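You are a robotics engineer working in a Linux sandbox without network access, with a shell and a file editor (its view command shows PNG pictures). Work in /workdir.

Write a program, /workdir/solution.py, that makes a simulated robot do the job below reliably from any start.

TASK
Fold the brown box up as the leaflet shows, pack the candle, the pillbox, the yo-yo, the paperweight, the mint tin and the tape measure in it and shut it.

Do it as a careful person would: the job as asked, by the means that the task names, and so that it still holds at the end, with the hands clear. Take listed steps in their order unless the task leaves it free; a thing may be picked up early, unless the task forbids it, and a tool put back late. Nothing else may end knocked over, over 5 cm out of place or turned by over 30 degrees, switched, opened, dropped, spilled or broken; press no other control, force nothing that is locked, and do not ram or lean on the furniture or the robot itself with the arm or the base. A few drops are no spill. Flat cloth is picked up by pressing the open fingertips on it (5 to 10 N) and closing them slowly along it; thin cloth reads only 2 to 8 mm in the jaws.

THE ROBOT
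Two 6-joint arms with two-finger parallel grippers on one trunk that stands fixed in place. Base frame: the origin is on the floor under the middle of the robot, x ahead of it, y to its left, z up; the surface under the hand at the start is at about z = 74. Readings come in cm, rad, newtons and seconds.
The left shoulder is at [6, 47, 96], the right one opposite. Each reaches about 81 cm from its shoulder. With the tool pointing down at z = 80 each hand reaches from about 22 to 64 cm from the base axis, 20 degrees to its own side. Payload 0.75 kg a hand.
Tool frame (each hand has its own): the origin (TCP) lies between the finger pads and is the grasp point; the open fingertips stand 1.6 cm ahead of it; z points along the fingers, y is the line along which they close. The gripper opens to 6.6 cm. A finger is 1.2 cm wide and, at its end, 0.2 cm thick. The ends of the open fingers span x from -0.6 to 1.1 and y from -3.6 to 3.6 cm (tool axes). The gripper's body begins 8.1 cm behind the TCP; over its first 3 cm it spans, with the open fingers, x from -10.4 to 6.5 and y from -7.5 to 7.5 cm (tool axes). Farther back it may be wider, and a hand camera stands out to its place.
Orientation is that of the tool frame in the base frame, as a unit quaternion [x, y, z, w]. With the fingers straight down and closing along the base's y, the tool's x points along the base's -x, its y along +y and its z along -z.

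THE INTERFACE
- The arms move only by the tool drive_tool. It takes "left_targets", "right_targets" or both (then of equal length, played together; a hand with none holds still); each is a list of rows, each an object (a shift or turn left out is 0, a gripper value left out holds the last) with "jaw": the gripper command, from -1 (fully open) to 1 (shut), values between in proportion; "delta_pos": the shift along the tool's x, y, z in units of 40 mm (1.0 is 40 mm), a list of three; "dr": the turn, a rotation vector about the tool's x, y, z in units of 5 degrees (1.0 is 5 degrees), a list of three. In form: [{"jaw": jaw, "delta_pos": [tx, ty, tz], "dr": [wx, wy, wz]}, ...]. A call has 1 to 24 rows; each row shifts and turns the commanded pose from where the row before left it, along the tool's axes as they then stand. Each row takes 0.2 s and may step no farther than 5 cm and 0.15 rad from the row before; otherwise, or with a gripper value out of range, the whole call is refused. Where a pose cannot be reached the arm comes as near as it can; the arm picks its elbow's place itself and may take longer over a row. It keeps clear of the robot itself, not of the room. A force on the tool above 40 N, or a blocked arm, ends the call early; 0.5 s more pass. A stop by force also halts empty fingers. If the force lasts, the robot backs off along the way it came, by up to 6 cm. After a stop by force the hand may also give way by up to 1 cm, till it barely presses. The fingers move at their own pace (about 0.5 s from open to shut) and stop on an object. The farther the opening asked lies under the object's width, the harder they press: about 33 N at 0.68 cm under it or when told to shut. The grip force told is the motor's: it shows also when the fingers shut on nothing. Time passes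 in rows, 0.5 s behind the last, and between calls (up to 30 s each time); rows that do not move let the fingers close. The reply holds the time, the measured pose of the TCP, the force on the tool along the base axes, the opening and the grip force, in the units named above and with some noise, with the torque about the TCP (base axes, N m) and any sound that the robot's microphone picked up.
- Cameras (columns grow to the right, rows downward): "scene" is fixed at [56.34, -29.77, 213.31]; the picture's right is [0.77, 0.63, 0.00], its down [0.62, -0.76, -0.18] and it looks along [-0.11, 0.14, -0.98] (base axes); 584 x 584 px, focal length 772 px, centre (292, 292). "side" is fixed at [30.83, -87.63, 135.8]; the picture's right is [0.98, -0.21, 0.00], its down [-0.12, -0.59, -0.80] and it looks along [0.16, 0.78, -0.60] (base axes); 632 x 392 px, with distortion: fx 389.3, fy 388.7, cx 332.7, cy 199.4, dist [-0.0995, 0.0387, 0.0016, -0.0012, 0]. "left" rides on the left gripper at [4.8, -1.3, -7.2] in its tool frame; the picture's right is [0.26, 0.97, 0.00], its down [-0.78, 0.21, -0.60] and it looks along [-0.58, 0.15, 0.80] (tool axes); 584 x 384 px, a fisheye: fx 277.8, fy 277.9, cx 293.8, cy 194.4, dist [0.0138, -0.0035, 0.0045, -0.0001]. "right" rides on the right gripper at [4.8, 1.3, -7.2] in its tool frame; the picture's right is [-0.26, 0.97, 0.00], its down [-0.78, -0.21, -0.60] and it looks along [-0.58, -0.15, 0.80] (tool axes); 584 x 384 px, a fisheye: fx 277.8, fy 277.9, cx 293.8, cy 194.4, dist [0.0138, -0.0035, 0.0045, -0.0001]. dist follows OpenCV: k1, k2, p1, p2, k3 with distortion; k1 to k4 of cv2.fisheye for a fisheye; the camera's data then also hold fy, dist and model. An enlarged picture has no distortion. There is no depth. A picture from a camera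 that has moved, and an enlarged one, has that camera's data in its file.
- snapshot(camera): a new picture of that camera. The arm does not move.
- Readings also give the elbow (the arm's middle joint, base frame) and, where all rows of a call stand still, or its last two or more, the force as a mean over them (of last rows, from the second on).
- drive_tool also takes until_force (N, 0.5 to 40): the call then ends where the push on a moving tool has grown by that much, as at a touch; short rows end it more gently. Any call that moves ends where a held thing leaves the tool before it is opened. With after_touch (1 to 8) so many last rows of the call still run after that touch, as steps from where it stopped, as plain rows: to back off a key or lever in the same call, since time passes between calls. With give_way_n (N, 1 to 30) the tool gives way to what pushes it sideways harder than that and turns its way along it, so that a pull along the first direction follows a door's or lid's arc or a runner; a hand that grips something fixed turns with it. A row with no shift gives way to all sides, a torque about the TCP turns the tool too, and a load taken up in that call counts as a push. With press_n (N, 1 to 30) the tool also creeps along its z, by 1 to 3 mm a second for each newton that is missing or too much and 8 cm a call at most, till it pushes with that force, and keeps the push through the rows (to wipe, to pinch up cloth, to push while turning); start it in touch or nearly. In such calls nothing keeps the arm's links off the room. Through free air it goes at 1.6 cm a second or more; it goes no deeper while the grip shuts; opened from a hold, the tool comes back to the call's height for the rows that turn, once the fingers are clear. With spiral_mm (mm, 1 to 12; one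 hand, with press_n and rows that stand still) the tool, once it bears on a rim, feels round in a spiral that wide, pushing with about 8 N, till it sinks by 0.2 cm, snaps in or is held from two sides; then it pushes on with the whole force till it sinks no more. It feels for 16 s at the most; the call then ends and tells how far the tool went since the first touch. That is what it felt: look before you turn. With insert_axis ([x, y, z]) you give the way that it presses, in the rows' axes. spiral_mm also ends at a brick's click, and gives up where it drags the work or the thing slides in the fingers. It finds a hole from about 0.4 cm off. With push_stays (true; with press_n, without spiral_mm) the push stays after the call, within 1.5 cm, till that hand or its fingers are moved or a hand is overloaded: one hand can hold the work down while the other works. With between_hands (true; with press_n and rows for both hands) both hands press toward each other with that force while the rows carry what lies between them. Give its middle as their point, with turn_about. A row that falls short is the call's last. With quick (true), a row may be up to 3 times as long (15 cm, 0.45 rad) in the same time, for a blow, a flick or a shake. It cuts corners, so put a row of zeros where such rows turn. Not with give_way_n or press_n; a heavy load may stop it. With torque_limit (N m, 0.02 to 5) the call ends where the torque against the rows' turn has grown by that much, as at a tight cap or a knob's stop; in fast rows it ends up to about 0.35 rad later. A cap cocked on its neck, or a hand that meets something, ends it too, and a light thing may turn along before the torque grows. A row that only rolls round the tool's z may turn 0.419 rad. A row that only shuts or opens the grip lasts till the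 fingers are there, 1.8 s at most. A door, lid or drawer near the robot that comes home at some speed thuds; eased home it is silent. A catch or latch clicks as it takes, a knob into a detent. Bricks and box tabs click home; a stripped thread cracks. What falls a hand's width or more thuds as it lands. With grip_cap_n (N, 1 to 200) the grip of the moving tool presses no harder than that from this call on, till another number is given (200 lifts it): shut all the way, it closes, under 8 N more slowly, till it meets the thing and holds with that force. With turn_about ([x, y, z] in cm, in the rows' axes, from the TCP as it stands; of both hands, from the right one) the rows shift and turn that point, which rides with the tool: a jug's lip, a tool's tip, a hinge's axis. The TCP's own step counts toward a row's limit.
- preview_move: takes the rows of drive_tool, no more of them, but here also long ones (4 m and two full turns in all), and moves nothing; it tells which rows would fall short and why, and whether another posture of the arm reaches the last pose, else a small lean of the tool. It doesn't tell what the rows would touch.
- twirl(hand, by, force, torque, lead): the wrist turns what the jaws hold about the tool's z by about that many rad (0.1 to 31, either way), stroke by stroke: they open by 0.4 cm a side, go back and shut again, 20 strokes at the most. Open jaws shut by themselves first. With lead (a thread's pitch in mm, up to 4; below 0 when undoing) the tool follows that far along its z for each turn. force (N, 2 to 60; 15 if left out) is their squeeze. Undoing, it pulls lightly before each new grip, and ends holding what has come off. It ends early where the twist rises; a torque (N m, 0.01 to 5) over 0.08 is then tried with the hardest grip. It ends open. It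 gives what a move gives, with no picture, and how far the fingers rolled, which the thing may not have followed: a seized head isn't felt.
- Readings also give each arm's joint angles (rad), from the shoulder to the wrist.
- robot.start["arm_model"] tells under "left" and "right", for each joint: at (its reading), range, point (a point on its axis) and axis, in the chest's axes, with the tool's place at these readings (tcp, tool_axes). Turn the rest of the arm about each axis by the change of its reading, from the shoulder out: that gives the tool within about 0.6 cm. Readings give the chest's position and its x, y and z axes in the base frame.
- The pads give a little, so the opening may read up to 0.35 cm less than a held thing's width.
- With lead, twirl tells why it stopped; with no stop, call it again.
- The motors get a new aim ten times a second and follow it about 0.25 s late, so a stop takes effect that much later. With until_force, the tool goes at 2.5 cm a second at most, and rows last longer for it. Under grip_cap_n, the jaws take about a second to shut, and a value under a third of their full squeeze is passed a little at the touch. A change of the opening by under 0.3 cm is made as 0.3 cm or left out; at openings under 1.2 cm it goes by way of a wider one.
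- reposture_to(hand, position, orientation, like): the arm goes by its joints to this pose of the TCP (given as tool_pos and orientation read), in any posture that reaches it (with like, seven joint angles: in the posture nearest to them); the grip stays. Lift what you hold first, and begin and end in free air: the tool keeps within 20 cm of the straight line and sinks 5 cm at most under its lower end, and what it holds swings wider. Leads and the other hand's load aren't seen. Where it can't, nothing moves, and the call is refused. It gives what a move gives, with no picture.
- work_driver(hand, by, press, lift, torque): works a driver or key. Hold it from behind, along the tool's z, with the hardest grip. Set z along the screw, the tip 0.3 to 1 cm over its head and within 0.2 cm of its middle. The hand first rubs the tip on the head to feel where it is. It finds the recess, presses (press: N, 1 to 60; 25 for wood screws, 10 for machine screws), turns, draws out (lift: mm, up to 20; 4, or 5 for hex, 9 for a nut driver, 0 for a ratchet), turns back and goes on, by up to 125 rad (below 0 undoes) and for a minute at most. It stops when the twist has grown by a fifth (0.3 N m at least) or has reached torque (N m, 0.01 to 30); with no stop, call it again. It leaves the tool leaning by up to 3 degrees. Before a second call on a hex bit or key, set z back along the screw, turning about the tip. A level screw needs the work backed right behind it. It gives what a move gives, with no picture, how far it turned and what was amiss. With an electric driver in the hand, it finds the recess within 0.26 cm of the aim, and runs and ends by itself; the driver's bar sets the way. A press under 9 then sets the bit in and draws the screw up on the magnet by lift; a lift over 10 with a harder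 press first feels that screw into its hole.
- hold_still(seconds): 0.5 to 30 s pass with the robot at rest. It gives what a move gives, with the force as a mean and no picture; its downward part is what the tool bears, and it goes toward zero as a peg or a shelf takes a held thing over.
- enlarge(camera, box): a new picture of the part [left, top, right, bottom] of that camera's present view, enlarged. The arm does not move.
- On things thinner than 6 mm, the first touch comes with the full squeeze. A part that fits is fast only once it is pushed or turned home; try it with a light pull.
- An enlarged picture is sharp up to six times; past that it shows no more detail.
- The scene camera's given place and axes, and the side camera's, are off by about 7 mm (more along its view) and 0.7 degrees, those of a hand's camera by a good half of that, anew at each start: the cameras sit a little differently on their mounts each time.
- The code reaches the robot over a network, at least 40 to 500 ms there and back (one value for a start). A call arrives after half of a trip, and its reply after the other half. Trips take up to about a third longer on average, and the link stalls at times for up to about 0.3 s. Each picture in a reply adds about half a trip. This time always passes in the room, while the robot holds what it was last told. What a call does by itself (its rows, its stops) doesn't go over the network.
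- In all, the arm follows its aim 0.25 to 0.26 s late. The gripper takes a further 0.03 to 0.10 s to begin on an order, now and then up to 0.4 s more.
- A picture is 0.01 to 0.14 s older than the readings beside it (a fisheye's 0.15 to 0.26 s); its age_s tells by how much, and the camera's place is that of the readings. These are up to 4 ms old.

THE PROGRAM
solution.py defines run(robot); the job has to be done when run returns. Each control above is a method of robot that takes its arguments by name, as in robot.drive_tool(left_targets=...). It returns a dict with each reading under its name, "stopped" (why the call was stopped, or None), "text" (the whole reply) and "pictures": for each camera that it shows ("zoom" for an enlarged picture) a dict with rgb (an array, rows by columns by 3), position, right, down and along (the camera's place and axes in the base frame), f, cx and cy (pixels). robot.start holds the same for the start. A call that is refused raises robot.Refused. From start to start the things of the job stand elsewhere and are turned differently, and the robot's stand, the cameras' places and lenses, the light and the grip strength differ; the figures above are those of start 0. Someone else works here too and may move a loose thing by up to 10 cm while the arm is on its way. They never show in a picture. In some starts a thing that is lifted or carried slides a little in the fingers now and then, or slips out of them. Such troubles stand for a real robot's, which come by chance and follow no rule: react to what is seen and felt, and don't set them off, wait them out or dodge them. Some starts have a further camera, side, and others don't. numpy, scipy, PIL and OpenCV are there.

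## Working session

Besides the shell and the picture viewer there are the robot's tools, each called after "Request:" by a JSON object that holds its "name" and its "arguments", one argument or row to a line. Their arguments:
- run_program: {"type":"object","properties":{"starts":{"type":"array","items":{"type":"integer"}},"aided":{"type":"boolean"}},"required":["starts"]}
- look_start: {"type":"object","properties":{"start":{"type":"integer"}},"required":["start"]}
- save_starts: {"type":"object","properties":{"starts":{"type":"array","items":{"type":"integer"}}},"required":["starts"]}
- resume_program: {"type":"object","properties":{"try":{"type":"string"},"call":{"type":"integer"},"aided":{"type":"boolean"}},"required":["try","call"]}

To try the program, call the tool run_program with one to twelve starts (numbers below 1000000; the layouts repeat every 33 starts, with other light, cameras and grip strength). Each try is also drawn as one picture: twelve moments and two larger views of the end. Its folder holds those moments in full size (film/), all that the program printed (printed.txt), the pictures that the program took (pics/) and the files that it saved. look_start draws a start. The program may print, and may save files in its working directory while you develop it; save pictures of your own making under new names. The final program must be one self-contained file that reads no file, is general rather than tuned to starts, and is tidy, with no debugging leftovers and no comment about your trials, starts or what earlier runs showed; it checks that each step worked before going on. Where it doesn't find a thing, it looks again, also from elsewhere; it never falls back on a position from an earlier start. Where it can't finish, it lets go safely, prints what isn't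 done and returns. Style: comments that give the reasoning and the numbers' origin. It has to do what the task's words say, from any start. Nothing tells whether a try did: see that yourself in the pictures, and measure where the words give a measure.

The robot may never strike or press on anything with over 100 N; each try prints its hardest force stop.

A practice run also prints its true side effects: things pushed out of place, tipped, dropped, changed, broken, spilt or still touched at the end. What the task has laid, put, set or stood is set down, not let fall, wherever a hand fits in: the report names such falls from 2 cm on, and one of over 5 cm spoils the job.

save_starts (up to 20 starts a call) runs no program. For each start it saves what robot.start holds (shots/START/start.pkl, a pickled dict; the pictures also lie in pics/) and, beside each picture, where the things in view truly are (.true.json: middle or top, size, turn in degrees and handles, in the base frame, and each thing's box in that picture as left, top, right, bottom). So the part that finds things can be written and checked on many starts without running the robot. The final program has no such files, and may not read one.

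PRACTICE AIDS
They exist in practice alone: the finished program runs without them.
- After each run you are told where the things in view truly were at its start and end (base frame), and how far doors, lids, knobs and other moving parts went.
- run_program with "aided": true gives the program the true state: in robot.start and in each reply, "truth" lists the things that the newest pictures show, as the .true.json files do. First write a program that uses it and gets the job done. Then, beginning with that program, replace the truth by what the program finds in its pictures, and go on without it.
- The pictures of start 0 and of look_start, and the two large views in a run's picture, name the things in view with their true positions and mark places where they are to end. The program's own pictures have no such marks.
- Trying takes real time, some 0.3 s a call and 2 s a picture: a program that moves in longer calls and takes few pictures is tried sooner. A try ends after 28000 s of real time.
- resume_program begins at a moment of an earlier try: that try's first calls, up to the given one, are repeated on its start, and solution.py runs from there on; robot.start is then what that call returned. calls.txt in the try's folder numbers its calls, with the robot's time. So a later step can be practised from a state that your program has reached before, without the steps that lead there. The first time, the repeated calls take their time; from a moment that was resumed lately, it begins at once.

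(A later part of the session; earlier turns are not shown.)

```bash
cd /workdir; cat s/i_job.py; cat w/dev.py
```

```text
# ------------------------------------------------------------------------------------------------- the job

# Calibration views in the blank's frame: fingertips (x, y, z), turn about the vertical, lean toward -y and +x.
VIEWS = {"right": [(-5, 0, 17, 0, 0, 0), (-3, -5, 11, -69, 0, 0), (3, 5, 10, -34, 23, 11),
                   (1, -3, 10, 69, 17, -17), (5, 7, 11, 126, -6, 23), (-5, 7, 9, 57, -17, 11),
                   (-5, -10, 9, 11, 11, -23), (7, -5, 9, 137, 23, 0)],
         "left": [(-3, 21, 17, 0, 0, -11), (-1, 17, 11, -57, 11, -17), (1, 11, 11, -34, 23, -29),
                  (-3, 19, 10, -126, 17, -6), (-1, 9, 11, -92, 6, -34), (-7, 15, 10, 34, -6, -23),
                  (3, 19, 10, 69, 23, -17), (5, 17, 10, -137, 29, -17)]}


def view_poses(hand):
    return [hand_at(vec(x, y, z), -UP, Y, WIDE).turned(spin(np.radians([b, -a, 0])) @ turn(UP, heading), vec(x, y, z))
            for x, y, z, heading, a, b in VIEWS[hand]]


def parking_places(hand, target):
    """Poses close to the shoulder and high over the table, from which the hand's camera looks at the target."""
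    places = [shoulder(hand) + turn(UP, SIDE[hand] * heading) @ vec(out, 0, -4)
              for heading in range(-45, 76, 15) for out in (27, 33)]
    toward = [unit((target - tips) * (1, 1, 0)) for tips in places]
    return [hand_at(tips, way * sin(32) - UP * cos(32), np.cross(UP, way), WIDE) for tips, way in zip(places, toward)]


class Job:
    def __init__(self, robot):
        self.rig = Rig(robot)
        self.right, self.left = self.rig.arms
        self.arms = {arm.hand: arm for arm in self.rig.arms}
        self.whole = Camera(robot.start["pictures"]["scene"], self.rig.bodies())    # kept at its true pose
        self.given_R = self.whole.R
        self.box = Box((42, -15, TABLE), 0)
        self.room, self.overviews, self.sightings = None, [], []
        self.steps = [Fold("far side", 78, 66, 155), Fold("near side", 78, 66, 155),
                      Ear("near", "front"), Ear("near", "back"), Ear("far", "back"), Ear("far", "front"),
                      Fold("wall top", 24, 18, 58), RaiseFront(), RollFront(),
                      Fold("far wing", 90, 82, 172), Fold("near wing", 90, 82, 172), Fold("tuck", 63, 55, 128),
                      BackEars(), RaiseBack(), Pack(), Shut()]

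    # ---- seeing

    def scene(self, points=None):
        """A scene picture at the camera's true pose: all of it, or enlarged round the points."""
        camera = self.rig.picture("scene", self.room, None if points is None else self.whole.frame_round(points))
        return camera.placed(self.whole.p, self.whole.R @ self.given_R.T @ camera.R)

    def hand_view(self, arm):
        camera = self.rig.picture(arm.hand, self.room)
        given = Pose(camera.p, camera.R)
        return camera.placed(*true_camera(arm.hand, arm.joints(), given, arm.zero, arm.mount)[:2]), given

    def surround(self, spare):
        edges = self.box.edges()[::8]
        return np.concatenate([edges + spare * k for k in (X, -X, Y, -Y)])

    def other(self, arm):
        return self.left if arm is self.right else self.right

    def park(self, arm, points, kept_free, watching=False):
        """Take a hand to where it hides none of the points and keeps out of the balls `kept_free`."""
        def cost(pose):
            q = arm.solve(pose)
            body, room = body_of(arm.hand, q), (self.room.ease if self.room else ease)(arm.hand, pose.p, pose.R)
            blocked = gap_between(arm.sweep(pose), self.other(arm).body()) < 0
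            return (30 * hidden_by(body, self.whole.p, points).mean() + 5 * (room < 0) + 20 * blocked
                    + max(10 - gap_between(body, kept_free), 0) + abs(q - arm.joints())[:3].sum() / 4
                    + watching * np.linalg.norm(pose.p - self.box.origin) / 40)

        place = min(parking_places(arm.hand, points.mean(0)), key=cost)
        if np.linalg.norm(place.p - arm.goal.p) > 1:
            arm.unload()
            arm.cap = 200
            arm.travel(place, self.headroom())

    def clear_view(self, points, watching=None):
        """Take the hands up and out of the scene camera's view of these points; one may be wanted to watch."""
        for arm in sorted(self.rig.arms, key=lambda k: k is watching):
            if arm is watching or not arm.is_up() or hidden_by(arm.body(), self.whole.p, points).any():
                self.park(arm, points, self.other(arm).body(), arm is watching)

    def travel(self, arm, pose):
        """Take a hand to `pose`; the other arm makes way unless it is at work."""
        other, sweep = self.other(arm), arm.sweep(pose)
        if other.is_up() and gap_between(sweep, other.body()) < 6:
            self.park(other, self.surround(1), sweep)
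        arm.unload()
        arm.cap = 200
        arm.travel(pose, self.headroom())

    def headroom(self):
        return max(self.box.edges()[:, 2].max() - TABLE + 4, 9)

    def look(self, hinges=(), earlier=None):
        """Find the box and the angles of its creases anew; `hinges` may have changed a lot.

        Where the picture belies the shape that a step should have left, the `earlier` one is tried as well."""
        for attempt, box in enumerate([self.box, earlier or self.box] * 2):
            if not self.guarded(lambda: self.clear_view(self.surround(1 + 5 * attempt), self.right)):
                continue
            for arm in self.rig.arms:
                arm.regain_step()
            if attempt:
                self.box = find_box(self.scene(), box, np.arange(-45, 46, 3))[0]
            fit = read_box(self.scene(self.surround(4)), self.hand_view(self.right)[0], self.box, hinges)
            # The lid may reach out of the camera's view, but the enlargement must not have cut off more than that.
            framed, in_view = (k.shows(k.project(fit.box.edges())).mean() for k in (fit.camera, self.whole))
            if fit.share > 0.6 and framed > 0.9 * max(in_view, 0.5) and self.room.support(fit.box.origin) > 0:
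                self.box = fit.box
                return
        raise Unfinished("the box is not to be seen")

    def box_has_moved(self):
        """Check, past the arms, whether somebody has moved the box while they were on their way."""
        fit = place_box(self.scene(self.surround(10)), self.box)
        moved = fit.share > 0.5 and np.linalg.norm(fit.box.edges() - self.box.edges(), axis=1).mean() > 0.6
        if moved:
            self.box = fit.box
        return moved

    def glance(self):
        if self.box_has_moved():
            raise Snag("the box has moved")

    def support(self, point):
        """Height of the surface that a thing stands on there."""
        if self.box.holds(point):
            return TABLE + CARD
        return TABLE + BOARD_TOP * (self.room.grid.look_up(self.room.off_board, point) < 0)

    def open_to_search(self, view, things):
        """The cells of a view that lie on the table, clear of the baskets and of the things that are found."""
        points = view.grid.points(TABLE + THING_TOP + 1)
        apart = [np.linalg.norm((points - thing.foot)[..., :2], axis=-1) > 2.4 for thing in things.values()]
        return np.logical_and.reduce(apart + [self.room.clearance(points) > 1, self.room.support(points) > 0])

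    def find_things(self):
        """The things by name. Those that the first picture misses are sought farther, then from the hands,
        and at last as having fallen over."""
        floor = self.box.point(np.array([(x, y, 0) for x in (-10, 10) for y in (-9, 9)]))
        places = np.r_[floor[:, :2], self.room.grid.xy[self.room.off_board < 0]]
        things, views, missing = {}, [], KINDS
        for spare, arm in ((5, None), (16, None), (16, self.left), (16, self.right)):
            low, high = places.min(0) - spare, places.max(0) + spare
            region = Grid(low + 4, high - 2, 3).points(TABLE + 2).reshape(-1, 3)
            self.clear_view(region, arm)
            views.append(TopView(self.hand_view(arm)[0] if arm else self.scene(region), low, high, TABLE + 2.6))
            for name, thing in views[-1].find(missing, self.open_to_search(views[-1], things), self.support).items():
                # From a slant the foot of a thing that is known can pass for the top of one that is missing.
                if all(np.linalg.norm(thing.foot - other.foot) > 3.5 for other in things.values()):
                    things[name] = thing
            missing = [kind for kind in KINDS if kind.name not in things]
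            if not missing:
                break
        for kind in missing:
            props = np.concatenate([self.box.edges()] + [thing.rim() for thing in things.values()])
            foot = views[1].find_fallen(kind, self.open_to_search(views[1], things), self.support, props)[0].foot
            near = Grid(foot[:2] - 6, foot[:2] + 6, 2).points(TABLE + 2).reshape(-1, 3)
            self.clear_view(near)
            view = TopView(self.scene(near), foot[:2] - 7, foot[:2] + 7, TABLE + 2.6)
            thing, score = view.find_fallen(kind, self.open_to_search(view, things), self.support, props)
            if score > 0.6:        # the things score 0.85 or more, stray edges up to 0.55
                things[kind.name] = thing
        return things

    def find_blank(self):
        """Find the blank, and from its outline the true pose of the scene camera."""
        for attempt in range(4):
            self.overviews.append(self.scene() if attempt else self.whole)
            self.box, score = find_box(self.overviews[-1], self.box, np.arange(-180, 180, 3))
            anywhere = Grid((25, -55), (60, 25), 5).points(TABLE).reshape(-1, 3)
            self.clear_view(self.surround(3) if score > 1 else anywhere)
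            self.overviews.append(self.scene())
            self.box = find_box(self.overviews[-1], self.box, np.arange(-180, 180, 3))[0]
            camera = self.scene(self.surround(4))
            fit = fit_edges(camera, self.box, (16, 10, 6, 4, 3, 2, 2), box_play=(2, 3), camera_play=(1.0, 0.7))
            if fit.share > 0.7:
                self.box = fit.box
                self.whole = self.whole.placed(fit.camera.p, fit.camera.R @ camera.R.T @ self.whole.R)
                self.blank = self.box
                return
        raise Unfinished("the blank is not to be seen")

    def map_room(self):
        self.room = Room([camera.placed(self.whole.p, self.whole.R) for camera in self.overviews], self.blank)

    def survey(self):
        """Map the table; where the arms have hidden a part of it in every picture, they make way."""
        self.find_blank()
        self.map_room()
        for _ in range(2):
            if len(self.room.hidden) > 5:
                self.clear_view(self.room.hidden)
                self.overviews.append(self.scene())
                self.map_room()
        if self.room.off_board.min() > -3:
            raise Unfinished("the board with the things is not to be seen")

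    def calibrate(self, arm):
        """Look at the blank from many sides to learn where the hand truly is."""
        views = view_poses(arm.hand)
        for k in range(2 * len(views)):
            seen = sum(sighting.hand == arm.hand for sighting in self.sightings)
            if k >= len(views) and seen >= 6:
                break
            pose = eased(arm.hand, self.world(views[k % len(views)].shifted(3 * UP * (k // len(views)))), spare=1)
            if self.room.ease(arm.hand, pose.p, pose.R) < 0:
                continue
            self.travel(arm, pose)
            arm.settle(0.1, 1)
            camera, given = self.hand_view(arm)
            if self.box_has_moved():
                self.look()
                continue
            fit = fit_edges(camera, self.box, (40, 30, 20, 14, 9, 6, 4, 3, 3), camera_play=(1, 4))
            if fit.count >= 40 and fit.share > 0.75:
                self.sightings.append(sighting_of(arm.hand, arm.joints(), given, fit))
                self.put_right(calibrate(self.rig.arms, self.sightings, self.box.origin))
        if sum(sighting.hand == arm.hand for sighting in self.sightings) < 4:
            raise Unfinished(f"the {arm.hand} hand's camera does not find the blank")

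    def put_right(self, change):
        self.sightings = [seen._replace(found=change(seen.found)) for seen in self.sightings]
        self.whole = self.whole.placed(*change(Pose(self.whole.p, self.whole.R))[:2])
        self.box, self.blank = (box.put(change(Pose(box.origin, box.R))) for box in (self.box, self.blank))

    # ---- working

    def world(self, pose):
        return self.box.world(pose)

    def way(self, need):
        return best_way(self.room, self.box, need)

    def hover(self, arm, pose, rise=7.0, glance=True):
        """Bring a hand over a pose of the box frame."""
        self.travel(arm, eased(arm.hand, self.world(pose).shifted(rise * UP), spare=-0.25))
        if glance:
            self.glance()

    def guarded(self, work):
        """Returns whether the work ran through; if a move ends early, both hands let go and back off."""
        try:
            work()
            return True
        except Snag as snag:
            print(f"Stopped ({snag}); looking again.")
            for arm in self.rig.arms:
                self.room.caution += 1.0 * (not arm.in_step)
                arm.back_off()
            return False

    def attempt(self, work, hinges=()):
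        before = self.box
        self.guarded(work)
        self.look(hinges, before)

    def needs_of(self, steps):
        edges = self.box.local(self.box.edges())
        return [need for step in steps for need in step.needs(self.box)] + [
            InView(edges[EDGE_PANEL == NAMES.index(hinge)]) for step in steps for hinge in step.hinges]

    def make_room(self, needs, later):
        for _ in range(3):
            carry = Carry(self.room, self.box)
            place = better_place(self.room, self.box, needs, later, carry)
            if place is None:
                return
            self.attempt(lambda: carry.run(self, place))

    def work_through(self, step, later):
        self.room.caution = 0.0
        for _ in range(step.tries):
            if step.done(self):
                return
            self.make_room(self.needs_of([step]), self.needs_of(later))
            self.attempt(lambda: step.run(self), step.hinges)
        if not (step.done(self) or step.will_do(self)):
            raise Unfinished(f"{step.name} does not take")

    def prepare(self):
        self.survey()
        self.calibrate(self.right)
        self.look()
        sides = self.steps[:2]
        # The left hand is calibrated about where it will work, over the blank's front.
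        self.make_room([Need("left", {0: [hand_at(vec(-2, 14, 3), -UP, Y)]})], self.needs_of(sides))
        self.calibrate(self.left)
        self.map_room()
        self.look()
        # The handier side goes first; once it stands, the blank is easily carried by it.
        here = place_of(self.room, self.box)
        self.steps[:2] = sorted(sides, key=lambda step: -min(here.suit(step.needs(self.box))[0], 1.5))

    def run(self):
        try:
            self.prepare()
            while self.steps:
                self.work_through(self.steps[0], self.steps[1:3])
                self.steps.pop(0)
        except (Unfinished, Snag, self.rig.robot.Refused) as trouble:
            print(f"Giving up: {trouble}. Not done: {', '.join(step.name for step in self.steps)}.")
            for arm in self.rig.arms:
                arm.back_off()


def run(robot):
    Job(robot).run()


# =============================================================== DEV
import pickle, builtins, traceback, time, os
np.set_printoptions(precision=2, suppress=True, linewidth=200)
_log = open('out.txt', 'w')
def print(*a): builtins.print(*a, file=_log, flush=True)
def tname(h): return 'brown box ' + h.replace('far', 'left').replace('near', 'right').replace('wing', 'lid wing').replace('tuck', 'lid flap')
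def short(h): return {'front wall': 'F', 'wall top': 'T', 'inner wall': 'I', 'back wall': 'B', 'lid': 'L', 'tuck': 'K'}.get(h) or ''.join(w[0] for w in h.split())
_call = Rig.call
def call(self, control, **k):
    r = _call(self, control, **k); self.n = getattr(self, 'n', 0) + 1
    if 'truth' in r:
        self.newest = {x['name'] for x in r['truth']}; self.truth = {**getattr(self, 'truth', {}), **{x['name']: x for x in r['truth']}}
    if control == 'drive_tool' and r.get('stopped'): print('   STOP', self.n, r['stopped'][11:70]); builtins.print('STOP', r['stopped'], file=_trace)
    if 'out of reach' in r['text']: print('   ', self.n, [l[:200] for l in r['text'].split('\n') if 'out of reach' in l])
    for l in re.findall(r'heard:.*', r['text']): print('   ', self.n, l[:80])
    return r
Rig.call = call
_trace = open('trace.txt', 'w'); JOB = []
def extra(arm, b, goal):
    T = getattr(arm.rig, 'truth', None); st = getattr(JOB[0], 'step', None)
    if not T or 'brown box' not in T: return []
    h = st.hinges[-1] if st and st.hinges else 'lid'
    return ['r', (np.degrees(rotation_vector(arm.pose().R @ goal.R.T)) @ b.R).round(1), 'box', b.local(vec(*T['brown box']['centre']))[:2].round(1), T['brown box'].get('tilt'), T.get(tname(h), {}).get('now')]
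_send = Arm.send
def send(self, rows, quick):
    goal = self.goal
    try: return _send(self, rows, quick)
    finally:
        b = JOB[0].box; builtins.print(self.rig.n, f'{self.rig.reply["time_s"]:.0f}', self.hand[0], len(rows), 'Q' * quick, b.local(goal.tips), 'e', (self.pose().tips - goal.tips) @ b.R, 'F', vec(*self.read('ft_force')).round(), f'p{np.linalg.norm(self.push):.0f} w{self.opening:.1f}/{self.read("width")} f{self.read("finger_force")}',
            *extra(self, b, goal), 'way', self.way.round().astype(int), 't', self.trim.round(1), file=_trace, flush=True)
Arm.send = send
_pic = Rig.picture
def picture(self, camera, room, part=None):
    c = _pic(self, camera, room, part); c.raw = dict(next(iter(self.reply['pictures'].values()))); c.name = camera; return c
Rig.picture = picture
def keep(c): return dict(raw=c.raw, p=c.p, R=c.R, bodies=c.bodies, name=c.name)
def plain(b): return (b.origin, b.yaw, dict(b.angles))
ARM = ('zero', 'mount', 'way', 'trim', 'aimed', 'push', 'opening', 'cap', 'cap_sent', 'in_step')
class Dev(Job):
    def __init__(self, robot):
        JOB.append(self); self.k = 0; self.tb = None; self.data = None
        if not RESUME:
            super().__init__(robot); self.whole.raw = robot.start['pictures']['scene']; self.whole.name = 'scene'; self.rig.n = 0
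            self.rig.truth = {x['name']: x for x in robot.start.get('truth', [])}; return
        s = pickle.load(open('/workdir/runs/' + RESUME, 'rb')); robot.start['pictures'] = {'scene': s['whole']['raw']}
        super().__init__(robot); cam = lambda d: Camera(d['raw'], d['bodies']).placed(d['p'], d['R'])
        self.whole = cam(s['whole']); self.whole.raw = s['whole']['raw']; self.whole.name = 'scene'
        self.box, self.blank = Box(*s['box']), Box(*s['blank']); self.tb = s['tb']; self.saved = s['overviews']
        self.overviews = [cam(d) for d in s['overviews']]; self.map_room()
        names = [k.name for k in self.steps]; self.steps = self.steps[[k[:7] if s['step'][:7] == 'packing' or FROM else k for k in names].index(FROM[:7] or (s['step'][:7] if s['step'][:7] == 'packing' else s['step'])):]
        self.rig.n, self.rig.truth, self.rig.clicks = s['n'], s['truth'], s['clicks']
        for h, a in self.arms.items():
            a.__dict__.update(s[h][0]); a.sent, a.goal = Pose(*s[h][1]), Pose(*s[h][2])
    def mark(self, step):
        s = dict(whole=keep(self.whole), box=plain(self.box), blank=plain(self.blank), tb=self.tb, step=step.name, n=self.rig.n, truth=self.rig.truth, clicks=self.rig.clicks,
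                 overviews=self.saved if RESUME else [keep(c) for c in self.overviews])
        for h, a in self.arms.items(): s[h] = ({k: getattr(a, k) for k in ARM}, tuple(a.sent), tuple(a.goal))
        pickle.dump(s, open(f'state_{self.rig.n}.pkl', 'wb'))
    def true_box(self):
        T = self.rig.truth; t = T['brown box']; b = Box((*t['centre'][:2], TABLE), t['yaw'] % 360 - 180, {h: T.get(tname(h), {}).get('now', 0) for h in HINGES})
        if tname('lid') in T:
            p = b.local(vec(*T[tname('lid')]['pivot'])); a = np.degrees(np.arctan2(p[2] - .15, -8.65 - p[1])); b.angles['back wall'] = a if a > 4 else 0
        return b
    def store(self, kind, c, **more):
        self.k += 1
        pickle.dump(dict(kind=kind, cam=keep(c), box=plain(self.box), truth=self.rig.truth, newest=getattr(self.rig, 'newest', None), n=self.rig.n, tb=self.tb, **more), open(f'd{self.k:03d}_{kind}.pkl', 'wb'))
    def scene(self, points=None):
        self.last = super().scene(points); return self.last
    def hand_view(self, arm):
        r = super().hand_view(arm); self.slant = r[0]; return r
    def look(self, hinges=(), earlier=None):
        before = plain(self.box)
        try: super().look(hinges, earlier)
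        finally: self.store('look', self.last, before=before, hinges=hinges, slant=keep(self.slant))
        A = self.box.angles; t = self.true_box() if self.rig.truth else None
        fr = lambda h: t and tname('lid' if h == 'back wall' else h) in self.rig.newest
        off = lambda h: fr(h) and abs(t.angles[h] - A[h]) > 3
        print(f'  look {self.rig.n} t{self.rig.reply["time_s"]:.0f}', self.box.origin[:2].round(1), round(self.box.yaw), *(['err', np.r_[self.box.origin[:2] - t.origin[:2], self.box.yaw - t.yaw].round(1)] if t and VERBOSE else []),
              ' '.join(f'{short(h)}{A[h]:.0f}' + (f'/{t.angles[h]:.0f}' if fr(h) else '') for h in HINGES if h in hinges or abs(A[h] - before[2][h]) > 3 or off(h)))
    def box_has_moved(self):
        b = self.box; m = super().box_has_moved()
        if m: print('   glance', self.rig.n, (self.box.origin - b.origin)[:2], self.box.yaw - b.yaw); self.store('glance', self.last)
        return m
    def find_things(self):
        self.mark(self.step); F = super().find_things(); self.store('things', self.last); T = self.rig.truth
        print('  things', ' '.join(f'{k.name[:4]}' + ('?' if k.name not in F else (str(self.box.local(F[k.name].foot)[:2].round(1)) if self.box.holds(F[k.name].foot) or VERBOSE > 1 else '') + (f' e{e:.1f}' if (e := np.linalg.norm(F[k.name].foot[:2] - T[k.name]['centre'][:2]) if k.name in T else 0) > .6 else '')) for k in KINDS))
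        return F
    def note(self, text):
        if text == 'none': return
        if text[:4] == 'lift': return print(text[4:])
        if not self.rig.truth: return
        c = self.rig.picture('scene', None, self.whole.frame_round(self.box.point(vec(0, 3, 5) + np.array([[-12, -10, 0], [12, 10, 0], [-12, 10, 0], [12, -10, 0]])))); t = self.true_box()
        print('    ', text, ' '.join(f'{short(h)}{t.angles[h]:.0f}' for h in HINGES if tname(h) in self.rig.newest or h == 'back wall'), self.box.local(t.origin)[:2].round(1), 'tilt', self.rig.truth['brown box'].get('tilt'),
              'err', (self.right.pose().p - self.right.goal.p).round(1), self.box.local(self.left.pose().tips).round(1))
    def calibrate(self, arm):
        super().calibrate(arm); print('cal', arm.hand, len(self.sightings), np.degrees(arm.zero), arm.mount[:3], 't', self.rig.reply['time_s'])
    def survey(self):
        super().survey(); r = self.room
        print('survey', len(self.overviews), 'board', round((r.off_board < 0).sum() * .16), r.grid.xy[r.off_board < 0].mean(0).round(), 'hidden', len(r.hidden), r.hidden.mean(0)[:2].round() if len(r.hidden) else '', 't', self.rig.reply['time_s'])
        if UNTIL == 'survey': self.mark(self.steps[0]); raise SystemExit
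    def prepare(self):
        if not RESUME: super().prepare()
        self.begun = True
    def way(self, need):
        w = super().way(need); e = place_of(self.room, self.box).ease(need.hand, need.ways[w])[0]
        if e < .4 or w != next(iter(need.ways)): print('   way', need.hand[0], w, round(e, 1))
        return w
    def work_through(self, step, later):
        self.mark(step); print('STEP', self.rig.n, step.name)
        if UNTIL and step.name.startswith(UNTIL): raise SystemExit
        self.snags = 0; self.step = step
        if RESUME and FROM[:8] == 'packing+' and isinstance(step, Pack): step.set_in = {k.name for k in KINDS[:int(FROM[8:] or 6)]}
        super().work_through(step, later)
    def attempt(self, work, hinges=()):
        def w():
            try: work()
            except Snag:
                self.snags = getattr(self, 'snags', 0) + 1
                if self.snags > (6 if isinstance(getattr(self, 'step', 0), Pack) else 2) and VERBOSE == 2: print(traceback.format_exc()[-500:]); raise SystemExit
                raise
        super().attempt(w, hinges)
_carry = Carry.run
def carry_run(self, job, place): print('  carry to', place.origin[:2], place.yaw); _carry(self, job, place)
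Carry.run = carry_run
_take = Pack.take
def take(self, job, thing, move):
    R = move.pick.R; print('  move', job.rig.n, thing.kind.name, move.hand, thing.foot[:2].round(1), '->', move.put.tips[:2].round(1), 'pitch', round(np.degrees(np.arccos(min(-R[2, 2], 1)))), 'packs' * move.packs)
    try: m = _take(self, job, thing, move)
    finally: job.store('hand', job.slant, thing=(thing.kind.name, thing.foot, thing.heading))
    print('     seen', (m.pick.p - move.pick.p)[:2], 'w', job.arms[move.hand].read('width')); return m
Pack.take = take
_slide = Pack.slide
def slide(job, a, b): print('  slide', job.rig.n, job.box.local(a.tips).round(1), job.box.local(b.tips).round(1)); _slide(job, a, b)
Pack.slide = staticmethod(slide)
def run(robot):
    try: Dev(robot).run()
    except SystemExit: pass
    except Exception: print(traceback.format_exc()[-900:])
def front_note(job, text, save=False):
    c = job.rig.picture('scene', None, job.whole.frame_round(job.box.point(np.array([[-10, 7, 2], [10, 10, 5.]])), 2)); T = job.rig.truth
    print('    ', text, ' '.join(f'{short(h)}{T[tname(h)]["now"]:.0f}' for h in HINGES if tname(h) in job.rig.newest), 'w', job.left.read('width'), job.left.read('finger_force'), 'tips', job.box.local(job.left.pose().tips), 'box', job.box.local(vec(*T['brown box']['centre'])))
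_through = RollFront.through
def through(self, job, rows, pitch, push, x=-2.0):
    _through(self, job, rows, pitch, push, x)
    if VERBOSE > 2 and job.rig.truth and rows: front_note(job, f'thru {rows[-1][0]:.1f},{rows[-1][1]:.1f}')
RollFront.through = through
_grip = Arm.grip
def grip(self, opening, cap=200):
    w = _grip(self, opening, cap)
    if VERBOSE > 2 and self.hand == 'left' and self.rig.truth and isinstance(getattr(JOB[0], 'step', 0), RollFront): front_note(JOB[0], 'grip')
    return w
Arm.grip = grip
```

```bash
cd /workdir; ls runs/119_start180 | head -100; sed -n 1,25p runs/119_start180/out.txt; awk '$1>=492 && $1<=533' runs/119_start180/trace.txt | cut -c1-220
```

```text
calls.txt
d001_look.pkl
d002_look.pkl
d003_look.pkl
d004_look.pkl
d005_look.pkl
d006_look.pkl
d007_look.pkl
d008_look.pkl
d009_look.pkl
d010_look.pkl
d011_look.pkl
d012_look.pkl
d013_look.pkl
d014_look.pkl
d015_look.pkl
d016_look.pkl
d017_look.pkl
d018_look.pkl
d019_look.pkl
d020_look.pkl
d021_look.pkl
d022_look.pkl
d023_look.pkl
d024_look.pkl
d025_look.pkl
d026_look.pkl
d027_look.pkl
d028_look.pkl
d029_look.pkl
d030_look.pkl
d031_look.pkl
film
film.png
out.txt
pics
printed.txt
solution.py
state_127.pkl
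state_188.pkl
state_321.pkl
state_354.pkl
state_374.pkl
state_397.pkl
state_430.pkl
state_457.pkl
state_478.pkl
trace.txt
survey 2 board 549 [41. 18.] hidden 0  t 0.0
cal right 8 [-0.    0.07 -0.42  2.01 -0.82 -0.11] [-0.58 -0.01  0.55] t 34.8
  look 38 t40 [ 47.2 -21. ] 4 
  carry to [ 44. -15.] 4.302104467358802
  look 55 t64 [ 44.  -15.4] 5 
  carry to [ 44. -15.] 4.875959261321354
  look 73 t88 [ 44.2 -15.1] 5 
  carry to [ 44. -15.] 4.79613943210342
  look 90 t110 [ 44. -15.] 5 
cal left 14 [-0.44 -0.14 -0.07  0.99  0.55 -0.13] [ 0.18 -0.36  0.06] t 142.6
  look 127 t150 [ 43.8 -14.7] 5 
STEP 127 folding the near side
  look 150 t184 [ 43.  -14.8] 5 ns18
   way r (1, -10) 1.6
   STOP 162 row 2 (right hand): the held thing left the tool; the comma
  look 167 t209 [ 43.8 -14.7] 4 ns18
   way r (1, -10) 1.0
  look 188 t241 [ 44.8 -14.8] 4 ns80
STEP 188 folding the far side
  carry to [ 45. -16.] -12.0
  look 197 t259 [ 45.  -15.7] -11 
   way r (-1, 10, 45) 1.5
  look 221 t300 [ 45.7 -15.8] -12 fs3
   way r (-1, 10) 1.6
   STOP 236 row 3 (right hand): the held thing left the tool; the comma
493 779 r 15 Q [-10.74  -5.     8.85] e [-0.01 -0.   -0.16] F [3. 3. 6.] p0 w3.5/3.47 f0.0 way [-1  1  1  1 -1  1] t [-0.   0.   0.1]
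495 781 r 3  [-10.74  -5.     1.85] e [ 0.06 -0.05 -0.16] F [2. 3. 4.] p0 w3.5/3.47 f0.1 way [-1  1  1  1 -1  1] t [-0.   0.   0.1]
496 782 r 1  [-10.74  -5.     1.85] e [-0.16 -0.1  -0.2 ] F [ 4.  3. -7.] p0 w3.5/3.47 f0.0 way [ 0 -1  1  1  1  1] t [-0.1  0.1  0.2]
497 783 r 1  [-10.74  -5.     1.85] e [-0.09  0.03 -0.02] F [-2. -0. -9.] p0 w3.5/3.47 f0.0 way [ 0 -1 -1  1  1  0] t [0.  0.2 0.4]
498 784 r 2  [-10.74  -5.     1.85] e [0.17 0.18 0.27] F [-1. -2.  0.] p0 w0.0/0.23 f25.0 way [ 0 -1 -1  1  1  0] t [0.  0.2 0.4]
499 784 r 1  [-10.15  -5.     1.95] e [-0.09  0.24  0.1 ] F [-8. -8.  4.] p0 w0.0/0.23 f24.7 way [-1  1 -1  1  1 -1] t [0.  0.2 0.4]
500 785 r 1  [-10.15  -5.     1.95] e [-0.04  0.25  0.1 ] F [ 1.  3. 10.] p0 w0.0/0.23 f25.6 way [-1  1  1  1 -1 -1] t [ 0.1 -0.   0.3]
501 786 r 1  [-10.15  -5.     1.95] e [-0.04  0.25  0.1 ] F [1. 5. 8.] p0 w0.0/0.23 f25.0 way [-1  1  1  1 -1 -1] t [ 0.2 -0.2  0.2]
502 787 r 1  [-10.15  -5.     1.95] e [-0.03  0.27  0.1 ] F [-3.  0. 13.] p4 w0.0/0.2 f25.0 way [-1  1  1  1 -1 -1] t [ 0.2 -0.2  0.2]
503 791 l 20 Q [-2.42 20.97 11.48] e [-0.02  0.02 -0.05] F [-9. 11.  0.] p0 w4.0/4.02 f0.1 way [ 1  1 -1 -1  1  1] t [ 0. -0.  0.]
504 793 l 5 Q [-2.   19.5   9.09] e [ 0.03 -0.09 -0.  ] F [ 2. -3.  4.] p0 w4.0/4.02 f0.0 way [ 1  1  1 -1 -1  1] t [ 0. -0.  0.]
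505 794 l 2  [-2.   19.5   5.09] e [ 0.   -0.04  0.04] F [ 2. -3.  5.] p0 w4.0/4.02 f0.0 way [ 1  1  1 -1 -1  1] t [ 0. -0.  0.]
506 798 l 18  [-2.   10.15  7.6 ] e [-0.08 -0.23  0.07] F [-11.  20.   1.] p1 w4.0/4.02 f0.1 way [ 1  1 -1  1  1  1] t [ 0. -0.  0.]
507 800 l 6  [-2.    7.95  6.3 ] e [-0.15 -0.01 -0.28] F [-14.  23.   1.] p3 w4.8/4.8 f0.0 way [ 1  1 -1  1  1  1] t [ 0. -0.  0.]
508 802 l 6  [-2.    7.75  3.6 ] e [-0.13  0.08 -0.49] F [-5. 10.  3.] p3 w5.2/5.19 f0.1 way [ 1  1  1  0 -1  1] t [ 0. -0.  0.]
509 803 l 3  [-2.    7.45  2.4 ] e [-0.08  0.05 -0.46] F [-13.  23.   2.] p3 w3.4/3.39 f0.0 way [ 1  1 -1  0  1  1] t [ 0. -0.  0.]
510 804 l 1  [-2.    7.55  2.  ] e [-0.22  0.17 -1.1 ] F [  7. -10.  -0.] p3 w2.8/2.81 f0.1 way [ 0  1  1  0 -1  1] t [ 0. -0.  0.]
511 805 r 2  [-10.15  -5.     1.95] e [0.02 0.23 0.11] F [ 2.  6. 11.] p0 w0.0/0.2 f25.0 way [-1  1  1  1 -1 -1] t [ 0.2 -0.2  0.2]
512 806 r 2  [-10.15  -5.     1.95] e [ 0.11 -0.2  -0.15] F [2. 2. 5.] p0 w4.0/4.02 f0.1 way [-1  1  1  1 -1 -1] t [ 0.2 -0.2  0.2]
513 807 l 4  [-2.    7.65  0.8 ] e [-0.16  0.06 -0.35] F [ 4. -6.  6.] p3 w2.8/2.85 f1.5 way [ 0  1  1 -1 -1  1] t [ 0. -0.  0.]
514 810 l 8  [-2.    8.34  0.8 ] e [-0.08 -0.09 -0.14] F [ 16. -28.  -7.] p0 w0.3/0.35 f0.1 way [-1 -1  1 -1 -1  0] t [ 0. -0.  0.]
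515 813 l 12  [-2.    8.34  0.8 ] e [ 0.03 -0.07 -0.01] F [-13.  21.   4.] p0 w0.3/0.35 f0.0 way [ 1  1 -1 -1  1  1] t [ 0. -0.  0.]
516 814 l 2  [-2.    8.34  0.8 ] e [ 0.06 -0.13 -0.05] F [-13.  22.   4.] p0 w0.0/0.0 f19.8 way [ 1  1 -1 -1  1  1] t [ 0. -0.  0.]
517 817 l 12  [-2.    8.34  0.8 ] e [-0.02 -0.14 -0.08] F [-13.  23.   3.] p0 w0.0/0.0 f19.3 way [ 1  1 -1 -1  1  1] t [ 0. -0.  0.]
518 818 l 2  [-2.    8.34  0.8 ] e [-0.01 -0.14 -0.08] F [-13.  21.   4.] p0 w0.0/0.0 f19.9 way [ 1  1 -1 -1  1  1] t [ 0. -0.  0.]
519 821 l 12  [-2.    8.34  0.8 ] e [ 0.04 -0.14 -0.03] F [-12.  22.   4.] p0 w0.0/0.0 f19.5 way [ 1  1 -1 -1  1  1] t [ 0. -0.  0.]
520 822 l 2  [-2.    8.34  0.8 ] e [ 0.05 -0.16 -0.01] F [-12.  22.   4.] p0 w0.0/0.0 f20.0 way [ 1  1 -1 -1  1  1] t [ 0. -0.  0.]
521 825 l 12  [-2.    8.34  0.8 ] e [ 0.   -0.17 -0.08] F [-12.  22.   3.] p0 w0.0/0.0 f19.8 way [ 1  1 -1 -1  1  1] t [ 0. -0.  0.]
522 826 l 2  [-2.    8.34  0.8 ] e [ 0.02 -0.17 -0.05] F [-13.  22.   3.] p0 w0.0/0.0 f20.1 way [ 1  1 -1 -1  1  1] t [ 0. -0.  0.]
523 829 l 12  [-2.    8.34  0.8 ] e [ 0.09 -0.14 -0.07] F [-12.  20.   3.] p0 w0.0/0.0 f19.1 way [ 1  1 -1 -1  1  1] t [ 0. -0.  0.]
524 830 l 2  [-2.    8.34  0.8 ] e [ 0.09 -0.12 -0.03] F [-13.  21.   3.] p0 w0.0/0.0 f19.9 way [ 1  1 -1 -1  1  1] t [ 0. -0.  0.]
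525 831 r 2  [-10.15  -5.     1.95] e [-0.04 -0.44 -0.44] F [-1. -0.  2.] p0 w4.0/4.02 f0.1 way [-1  1  1  1 -1 -1] t [ 0.2 -0.2  0.2]
526 832 r 5  [-10.15 -11.    10.95] e [ 0.12 -0.16 -0.09] F [ 8.  8. -4.] p0 w4.0/4.02 f0.1 way [-1 -1  1  1  1 -1] t [ 0.2 -0.2  0.2]
527 835 l 10  [-2.    7.95  9.2 ] e [ 0.05 -0.06 -0.19] F [ 1. -4. -7.] p0 w6.6/6.55 f0.1 way [-1 -1 -1  1  1 -1] t [ 0. -0.  0.]
528 840 l 20 Q [-2.12 19.32 18.15] e [ 0.1  -0.18 -0.  ] F [ 12. -12.  -0.] p0 w6.6/6.55 f0.0 way [-1 -1  1  1 -1 -1] t [ 0. -0.  0.]
529 844 l 19 Q [-9.03 35.23 18.  ] e [-0.02 -0.31  0.01] F [ 9. -6.  0.] p0 w6.6/6.55 f0.0 way [-1 -1  1  1 -1 -1] t [ 0. -0.  0.]
530 847 r 12 Q [-12.45 -11.98  18.  ] e [ 0.06 -0.08 -0.18] F [6. 8. 0.] p0 w6.6/6.59 f0.1 way [ 1 -1  1 -1 -1 -1] t [ 0.1 -0.1  0.1]
533 860 r 20 Q [ 4.28 -2.65 18.04] e [-0.12 -0.14 -0.3 ] F [-11. -10.  -2.] p0 w3.0/3.0 f0.0 way [-1  1 -1  1  1 -1] t [ 0.  -0.1  0.1]
```

```bash
cd /workdir; cat w/ld2.py; cat w/mont.py; sed -n 1,200p s/c_box.py
```

```text
exec(open('/workdir/w/load.py').read())
def job_of(run,state):
    s=pickle.load(open(f'/workdir/runs/{run}/{state}','rb')); cam=lambda d:Camera(d['raw'],d['bodies']).placed(d['p'],d['R'])
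    j=Job.__new__(Job); j.whole=cam(s['whole']); j.box,j.blank=Box(*s['box']),Box(*s['blank']); j.overviews=[cam(d) for d in s['overviews']]; j.map_room(); return j
def at(run,n,kind='look'):
    for f in sorted(glob.glob(f'/workdir/runs/{run}/d*_{kind}.pkl')):
        if pickle.load(open(f,'rb'))['n']>=n: return rec(f)
def tname(h): return 'brown box ' + h.replace('far', 'left').replace('near', 'right').replace('wing', 'lid wing').replace('tuck', 'lid flap')
def true_box(T):
    t = T['brown box']; b = Box((*t['centre'][:2], TABLE), t['yaw'] % 360 - 180, {h: T.get(tname(h), {}).get('now', 0) for h in HINGES})
    p = b.local(vec(*T[tname('lid')]['pivot'])); a = np.degrees(np.arctan2(p[2] - .15, -8.65 - p[1])); b.angles['back wall'] = a if a > 4 else 0
    return b
def sh(b): return f"{b.origin[:2]} {b.yaw:.0f} "+' '.join(f"{''.join(w[0] for w in h.split())}{b.angles[h]:.0f}" for h in ('back wall','lid','tuck','far wing','near wing','far back ear','near back ear'))
def pic(run,name,j,bodies=np.zeros((0,4))):
    d=json.load(open(f'/workdir/runs/{run}/pics/{name}.json')); d['rgb']=cv2.imread(f'/workdir/runs/{run}/pics/{name}.png')[...,::-1]
    c=Camera(d,bodies,j.room)
    if name.endswith(('zoom','scene')):
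        g=Camera({**json.load(open(f'/workdir/runs/{run}/pics/000_scene.json')),'rgb':d['rgb']},bodies).R; c=c.placed(j.whole.p,j.whole.R@g.T@c.R)
    return c
import sys, cv2, numpy as np
def mont(files, out, cols, scale=1.0, labels=None):
    ims=[cv2.imread(f) if isinstance(f,str) else f for f in files]
    ims=[i if i is not None else np.zeros((10,10,3),np.uint8) for i in ims]
    ims=[cv2.resize(i,None,fx=scale,fy=scale,interpolation=cv2.INTER_AREA if scale<1 else cv2.INTER_CUBIC) for i in ims]
    h=max(i.shape[0] for i in ims); w=max(i.shape[1] for i in ims)
    rows=(len(ims)+cols-1)//cols
    M=np.zeros((rows*h,cols*w,3),np.uint8)
    for k,i in enumerate(ims):
        r,c=divmod(k,cols); M[r*h:r*h+i.shape[0],c*w:c*w+i.shape[1]]=i
        if labels: cv2.putText(M,str(labels[k]),(c*w+4,r*h+16),0,0.55,(0,255,255),2)
    cv2.imwrite(out,M)
if __name__=='__main__':
    fs=sys.argv[4:]
    mont(fs,sys.argv[1],int(sys.argv[2]),float(sys.argv[3]),[f.split('/')[-1][:-4] for f in fs])


# ----------------------------------------------------------------------------------------------- box model
# Box frame: origin under the middle of the floor, Y toward the front wall, X toward the "far" side (the box
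# is worked with its front to the robot's left). Outlines are measured on the flat blank.

CARD = 0.3                          # thickness; every hinge lies in the middle of it
HALF_WIDTH, HALF_DEPTH = 10.15, 8.65
WALL, ROLL_TOP, INNER_WALL, BACK_WALL, LID = 4.51, 0.67, 4.29, 4.57, 16.28     # hinge to hinge or edge
RIM = 4.8                           # height of the rolled front wall
ENDS = {"far": 1, "near": -1}


class Panel(NamedTuple):
    parent: Optional[str]
    hinge: np.ndarray       # middle of the crease, on the flat blank
    out: np.ndarray         # direction from the crease to the free edge, on the flat blank
    outline: list           # counter-clockwise


def mirrored(points):
    return [(-x, y) for x, y in points[::-1]]


def blank_panels():
    def panel(parent, x, y, out, outline):
        return Panel(parent, vec(x, y, CARD / 2), out, outline)

    def across(parent, y, out, half):
        return panel(parent, 0, y, out, half + mirrored(half))

    panels = {
        "floor": across(None, 0, Y, [(10.15, -8.65), (10.15, 8.65)]),
        "front wall": across("floor", 8.65, Y, [(10.2, 8.65), (10.33, 9.25), (10.33, 13.16)]),
        "wall top": across("front wall", 13.16, Y, [(9.92, 13.16), (9.92, 13.83)]),
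        "inner wall": across("wall top", 13.83, Y, [(9.92, 13.83), (9.62, 18.12), (7.37, 18.12), (7.18, 18.43),
                                                    (4.08, 18.43), (3.88, 18.12)]),
        "back wall": across("floor", -8.65, -Y, [(10.19, -13.22), (10.19, -8.65)]),
        "lid": across("back wall", -13.22, -Y, [(9.66, -29.5), (9.66, -13.22)]),
        "tuck": across("lid", -29.5, -Y, [(8.08, -33.24), (9.28, -29.5)]),
    }
    for end, s in ENDS.items():
        flip = list if s > 0 else mirrored
        side = f"{end} side"
        panels[side] = panel("floor", 10.15 * s, 0, s * X, flip([(10.15, -8.3), (14.7, -8.3), (14.7, 8.3),
                                                                 (10.15, 8.3)]))
        panels[f"{end} front ear"] = panel(side, 12.5 * s, 8.3, Y, flip([
            (10.52, 8.3), (14.51, 8.3), (14.51, 12.2), (13.52, 14.17), (10.52, 14.17)]))
        panels[f"{end} back ear"] = panel(side, 12.5 * s, -8.3, -Y, flip([
            (10.52, -8.3), (10.52, -13.63), (13.52, -13.63), (14.51, -11.62), (14.51, -8.3)]))
        panels[f"{end} wing"] = panel("lid", 9.66 * s, -22.5, s * X, flip([
            (9.66, -13.8), (9.66, -28.95), (13.45, -27.45), (13.45, -17.93), (12.47, -16.05), (11.52, -14.78),
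            (10.61, -14.08)]))
    return panels


PANELS = blank_panels()
NAMES = list(PANELS)
HINGES = NAMES[1:]
CELL, CORNER = 0.04, vec(-16, -35)      # grain and origin of the blank's raster


def blank_raster():
    """Which panel each point of the flat blank belongs to; -1 beside it."""
    raster = np.full((1400, 800), -1, np.int16)
    for k, panel in enumerate(PANELS.values()):
        corners = ((np.array(panel.outline) - CORNER) / CELL - 0.5) * 16
        cv2.fillPoly(raster, [np.round(corners).astype(np.int32)], k, shift=4)
    return raster


RASTER = blank_raster()


def panel_under(xy):
    cells = np.clip((xy - CORNER) / CELL, 0, [799, 1399]).astype(int)
    return RASTER[cells[..., 1], cells[..., 0]]


def edge_samples(spacing=0.45):
    """Points along all cut edges and creases: panel, place, outward normal and the crease's hinge or 0."""
    samples = []
    for k, panel in enumerate(PANELS.values()):
        corners = np.array(panel.outline, float)
        for a, b in zip(corners, np.roll(corners, -1, 0)):
            length = np.linalg.norm(b - a)
            count, normal = int((length - 0.3) / spacing), vec(b[1] - a[1], a[0] - b[0]) / length
            for share in (np.arange(count) + 0.5) / max(count, 1):
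                place = a + (b - a) * (0.15 + share * (length - 0.3)) / length
                beyond = panel_under(place + 0.08 * normal)
                if beyond < 0 or NAMES[beyond] == panel.parent or PANELS[NAMES[beyond]].parent == NAMES[k]:
                    samples.append((k, (*place, CARD / 2), (*normal, 0), max(k, beyond) * (beyond >= 0)))
    return [np.array(column) for column in zip(*samples)]


EDGE_PANEL, EDGE_PLACE, EDGE_NORMAL, EDGE_HINGE = edge_samples()
# The rolled front wall holds itself, its ears and the sides square.
ROLLED = {"front wall": 90, "wall top": 83, "inner wall": 97, "far side": 90, "near side": 90,
          "far front ear": 90, "near front ear": 90}
# So do the walls hold all that hangs on the lid, once its tuck is in.
TUCKED = {"back wall": 88, "tuck": 88, "far wing": 90, "near wing": 90, "far back ear": 90, "near back ear": 90}
SHUT = {**TUCKED, "lid": 90}
SPRUNG = {"back wall": 47, "lid": 31, "tuck": 76}       # where they rest if the tuck does not hold


class Box:
    """Where the box stands and how far each crease is folded."""

    def __init__(self, origin, yaw, angles=None):
        self.origin, self.yaw = vec(*origin), float(yaw)
        self.angles = dict(angles or dict.fromkeys(HINGES, 0.0))

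    def moved(self, origin, yaw):
        return Box(origin, yaw, self.angles)

    def put(self, pose):
        return self.moved(pose.p, np.degrees(np.arctan2(pose.R[1, 0], pose.R[0, 0])))

    def folded(self, angles):
        return Box(self.origin, self.yaw, {**self.angles, **angles})

    @property
    def R(self):
        return turn(UP, self.yaw)

    def point(self, local):
        return self.origin + local @ self.R.T

    def local(self, point):
        return (point - self.origin) @ self.R

    def world(self, pose):
        return Pose(self.point(pose.p), self.R @ pose.R, pose.opening)

    def own(self, pose):
        return Pose(self.local(pose.p), self.R.T @ pose.R, pose.opening)

    def holds(self, point):
        return (abs(self.local(point)[:2]) < (HALF_WIDTH, HALF_DEPTH)).all()

    def frames(self):
        """For each panel the rotation and shift that take the flat blank's points to the base frame."""
        frames = {"floor": (self.R, self.origin)}
        for name in HINGES:
            panel = PANELS[name]
            R, t = frames[panel.parent]
            fold = turn(np.cross(panel.out, UP), self.angles[name])
            frames[name] = (R @ fold, t + R @ (panel.hinge - fold @ panel.hinge))
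        return [np.array(column) for column in zip(*(frames[name] for name in NAMES))]

    def edges(self):
        R, t = self.frames()
        return np.einsum("nij,nj->ni", R[EDGE_PANEL], EDGE_PLACE) + t[EDGE_PANEL]

    def lines(self):
        """Every edge sample on the inner and then on the outer face, and the edge's direction there."""
        R = self.frames()[0][EDGE_PANEL]
        middle, out, face = self.edges(), np.einsum("nij,nj->ni", R, EDGE_NORMAL), R[..., 2]
        # The inner faces of a folded crease meet short of the hinge.
        short = np.tan(np.radians(np.clip(self.edge_angles(), 0, 120) / 2))
        inner = middle + (face - out * short[:, None]) * CARD / 2
        return np.r_[inner, middle - face * CARD / 2], np.tile(np.cross(out, face), (2, 1))

    def edge_angles(self):
        return vec(0, *(self.angles[name] for name in HINGES))[EDGE_HINGE]

    def has(self, angles):
        return angles.items() <= self.angles.items()

    def loose_hinges(self):
        """The creases that are bent and free to swing."""
        held = HINGES if self.has(TUCKED) else ROLLED if self.has(ROLLED) else ()
        return [name for name in HINGES if self.angles[name] > 4 and name not in held]

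    def cast(self, eye, rays):
        """How far each ray goes till it meets card, and the panel that it meets (-1: none)."""
        depth, met = np.full(rays.shape[:-1], np.inf), np.full(rays.shape[:-1], -1)
        for k, (R, t) in enumerate(zip(*self.frames())):
            start, along = (eye - t) @ R, rays @ R
            for face in (0.0, CARD / 2, CARD):
                reach = (face - start[2]) / (along[..., 2] + 1e-12)
                panel = panel_under(start[:2] + reach[..., None] * along[..., :2])
                hit = (reach > 0) & (reach < depth) & (panel == k)
                depth[hit], met[hit] = reach[hit], k
        return depth, met

    def front_profile(self):
        """Joints of the front wall's strip as (y, z) from its hinge, and the direction of each piece."""
        slopes = np.cumsum([self.angles[name] for name in ("front wall", "wall top", "inner wall")])
        pieces = np.c_[cos(slopes), sin(slopes)] * vec(WALL, ROLL_TOP, INNER_WALL)[:, None]
        return np.cumsum(pieces, 0), slopes
```

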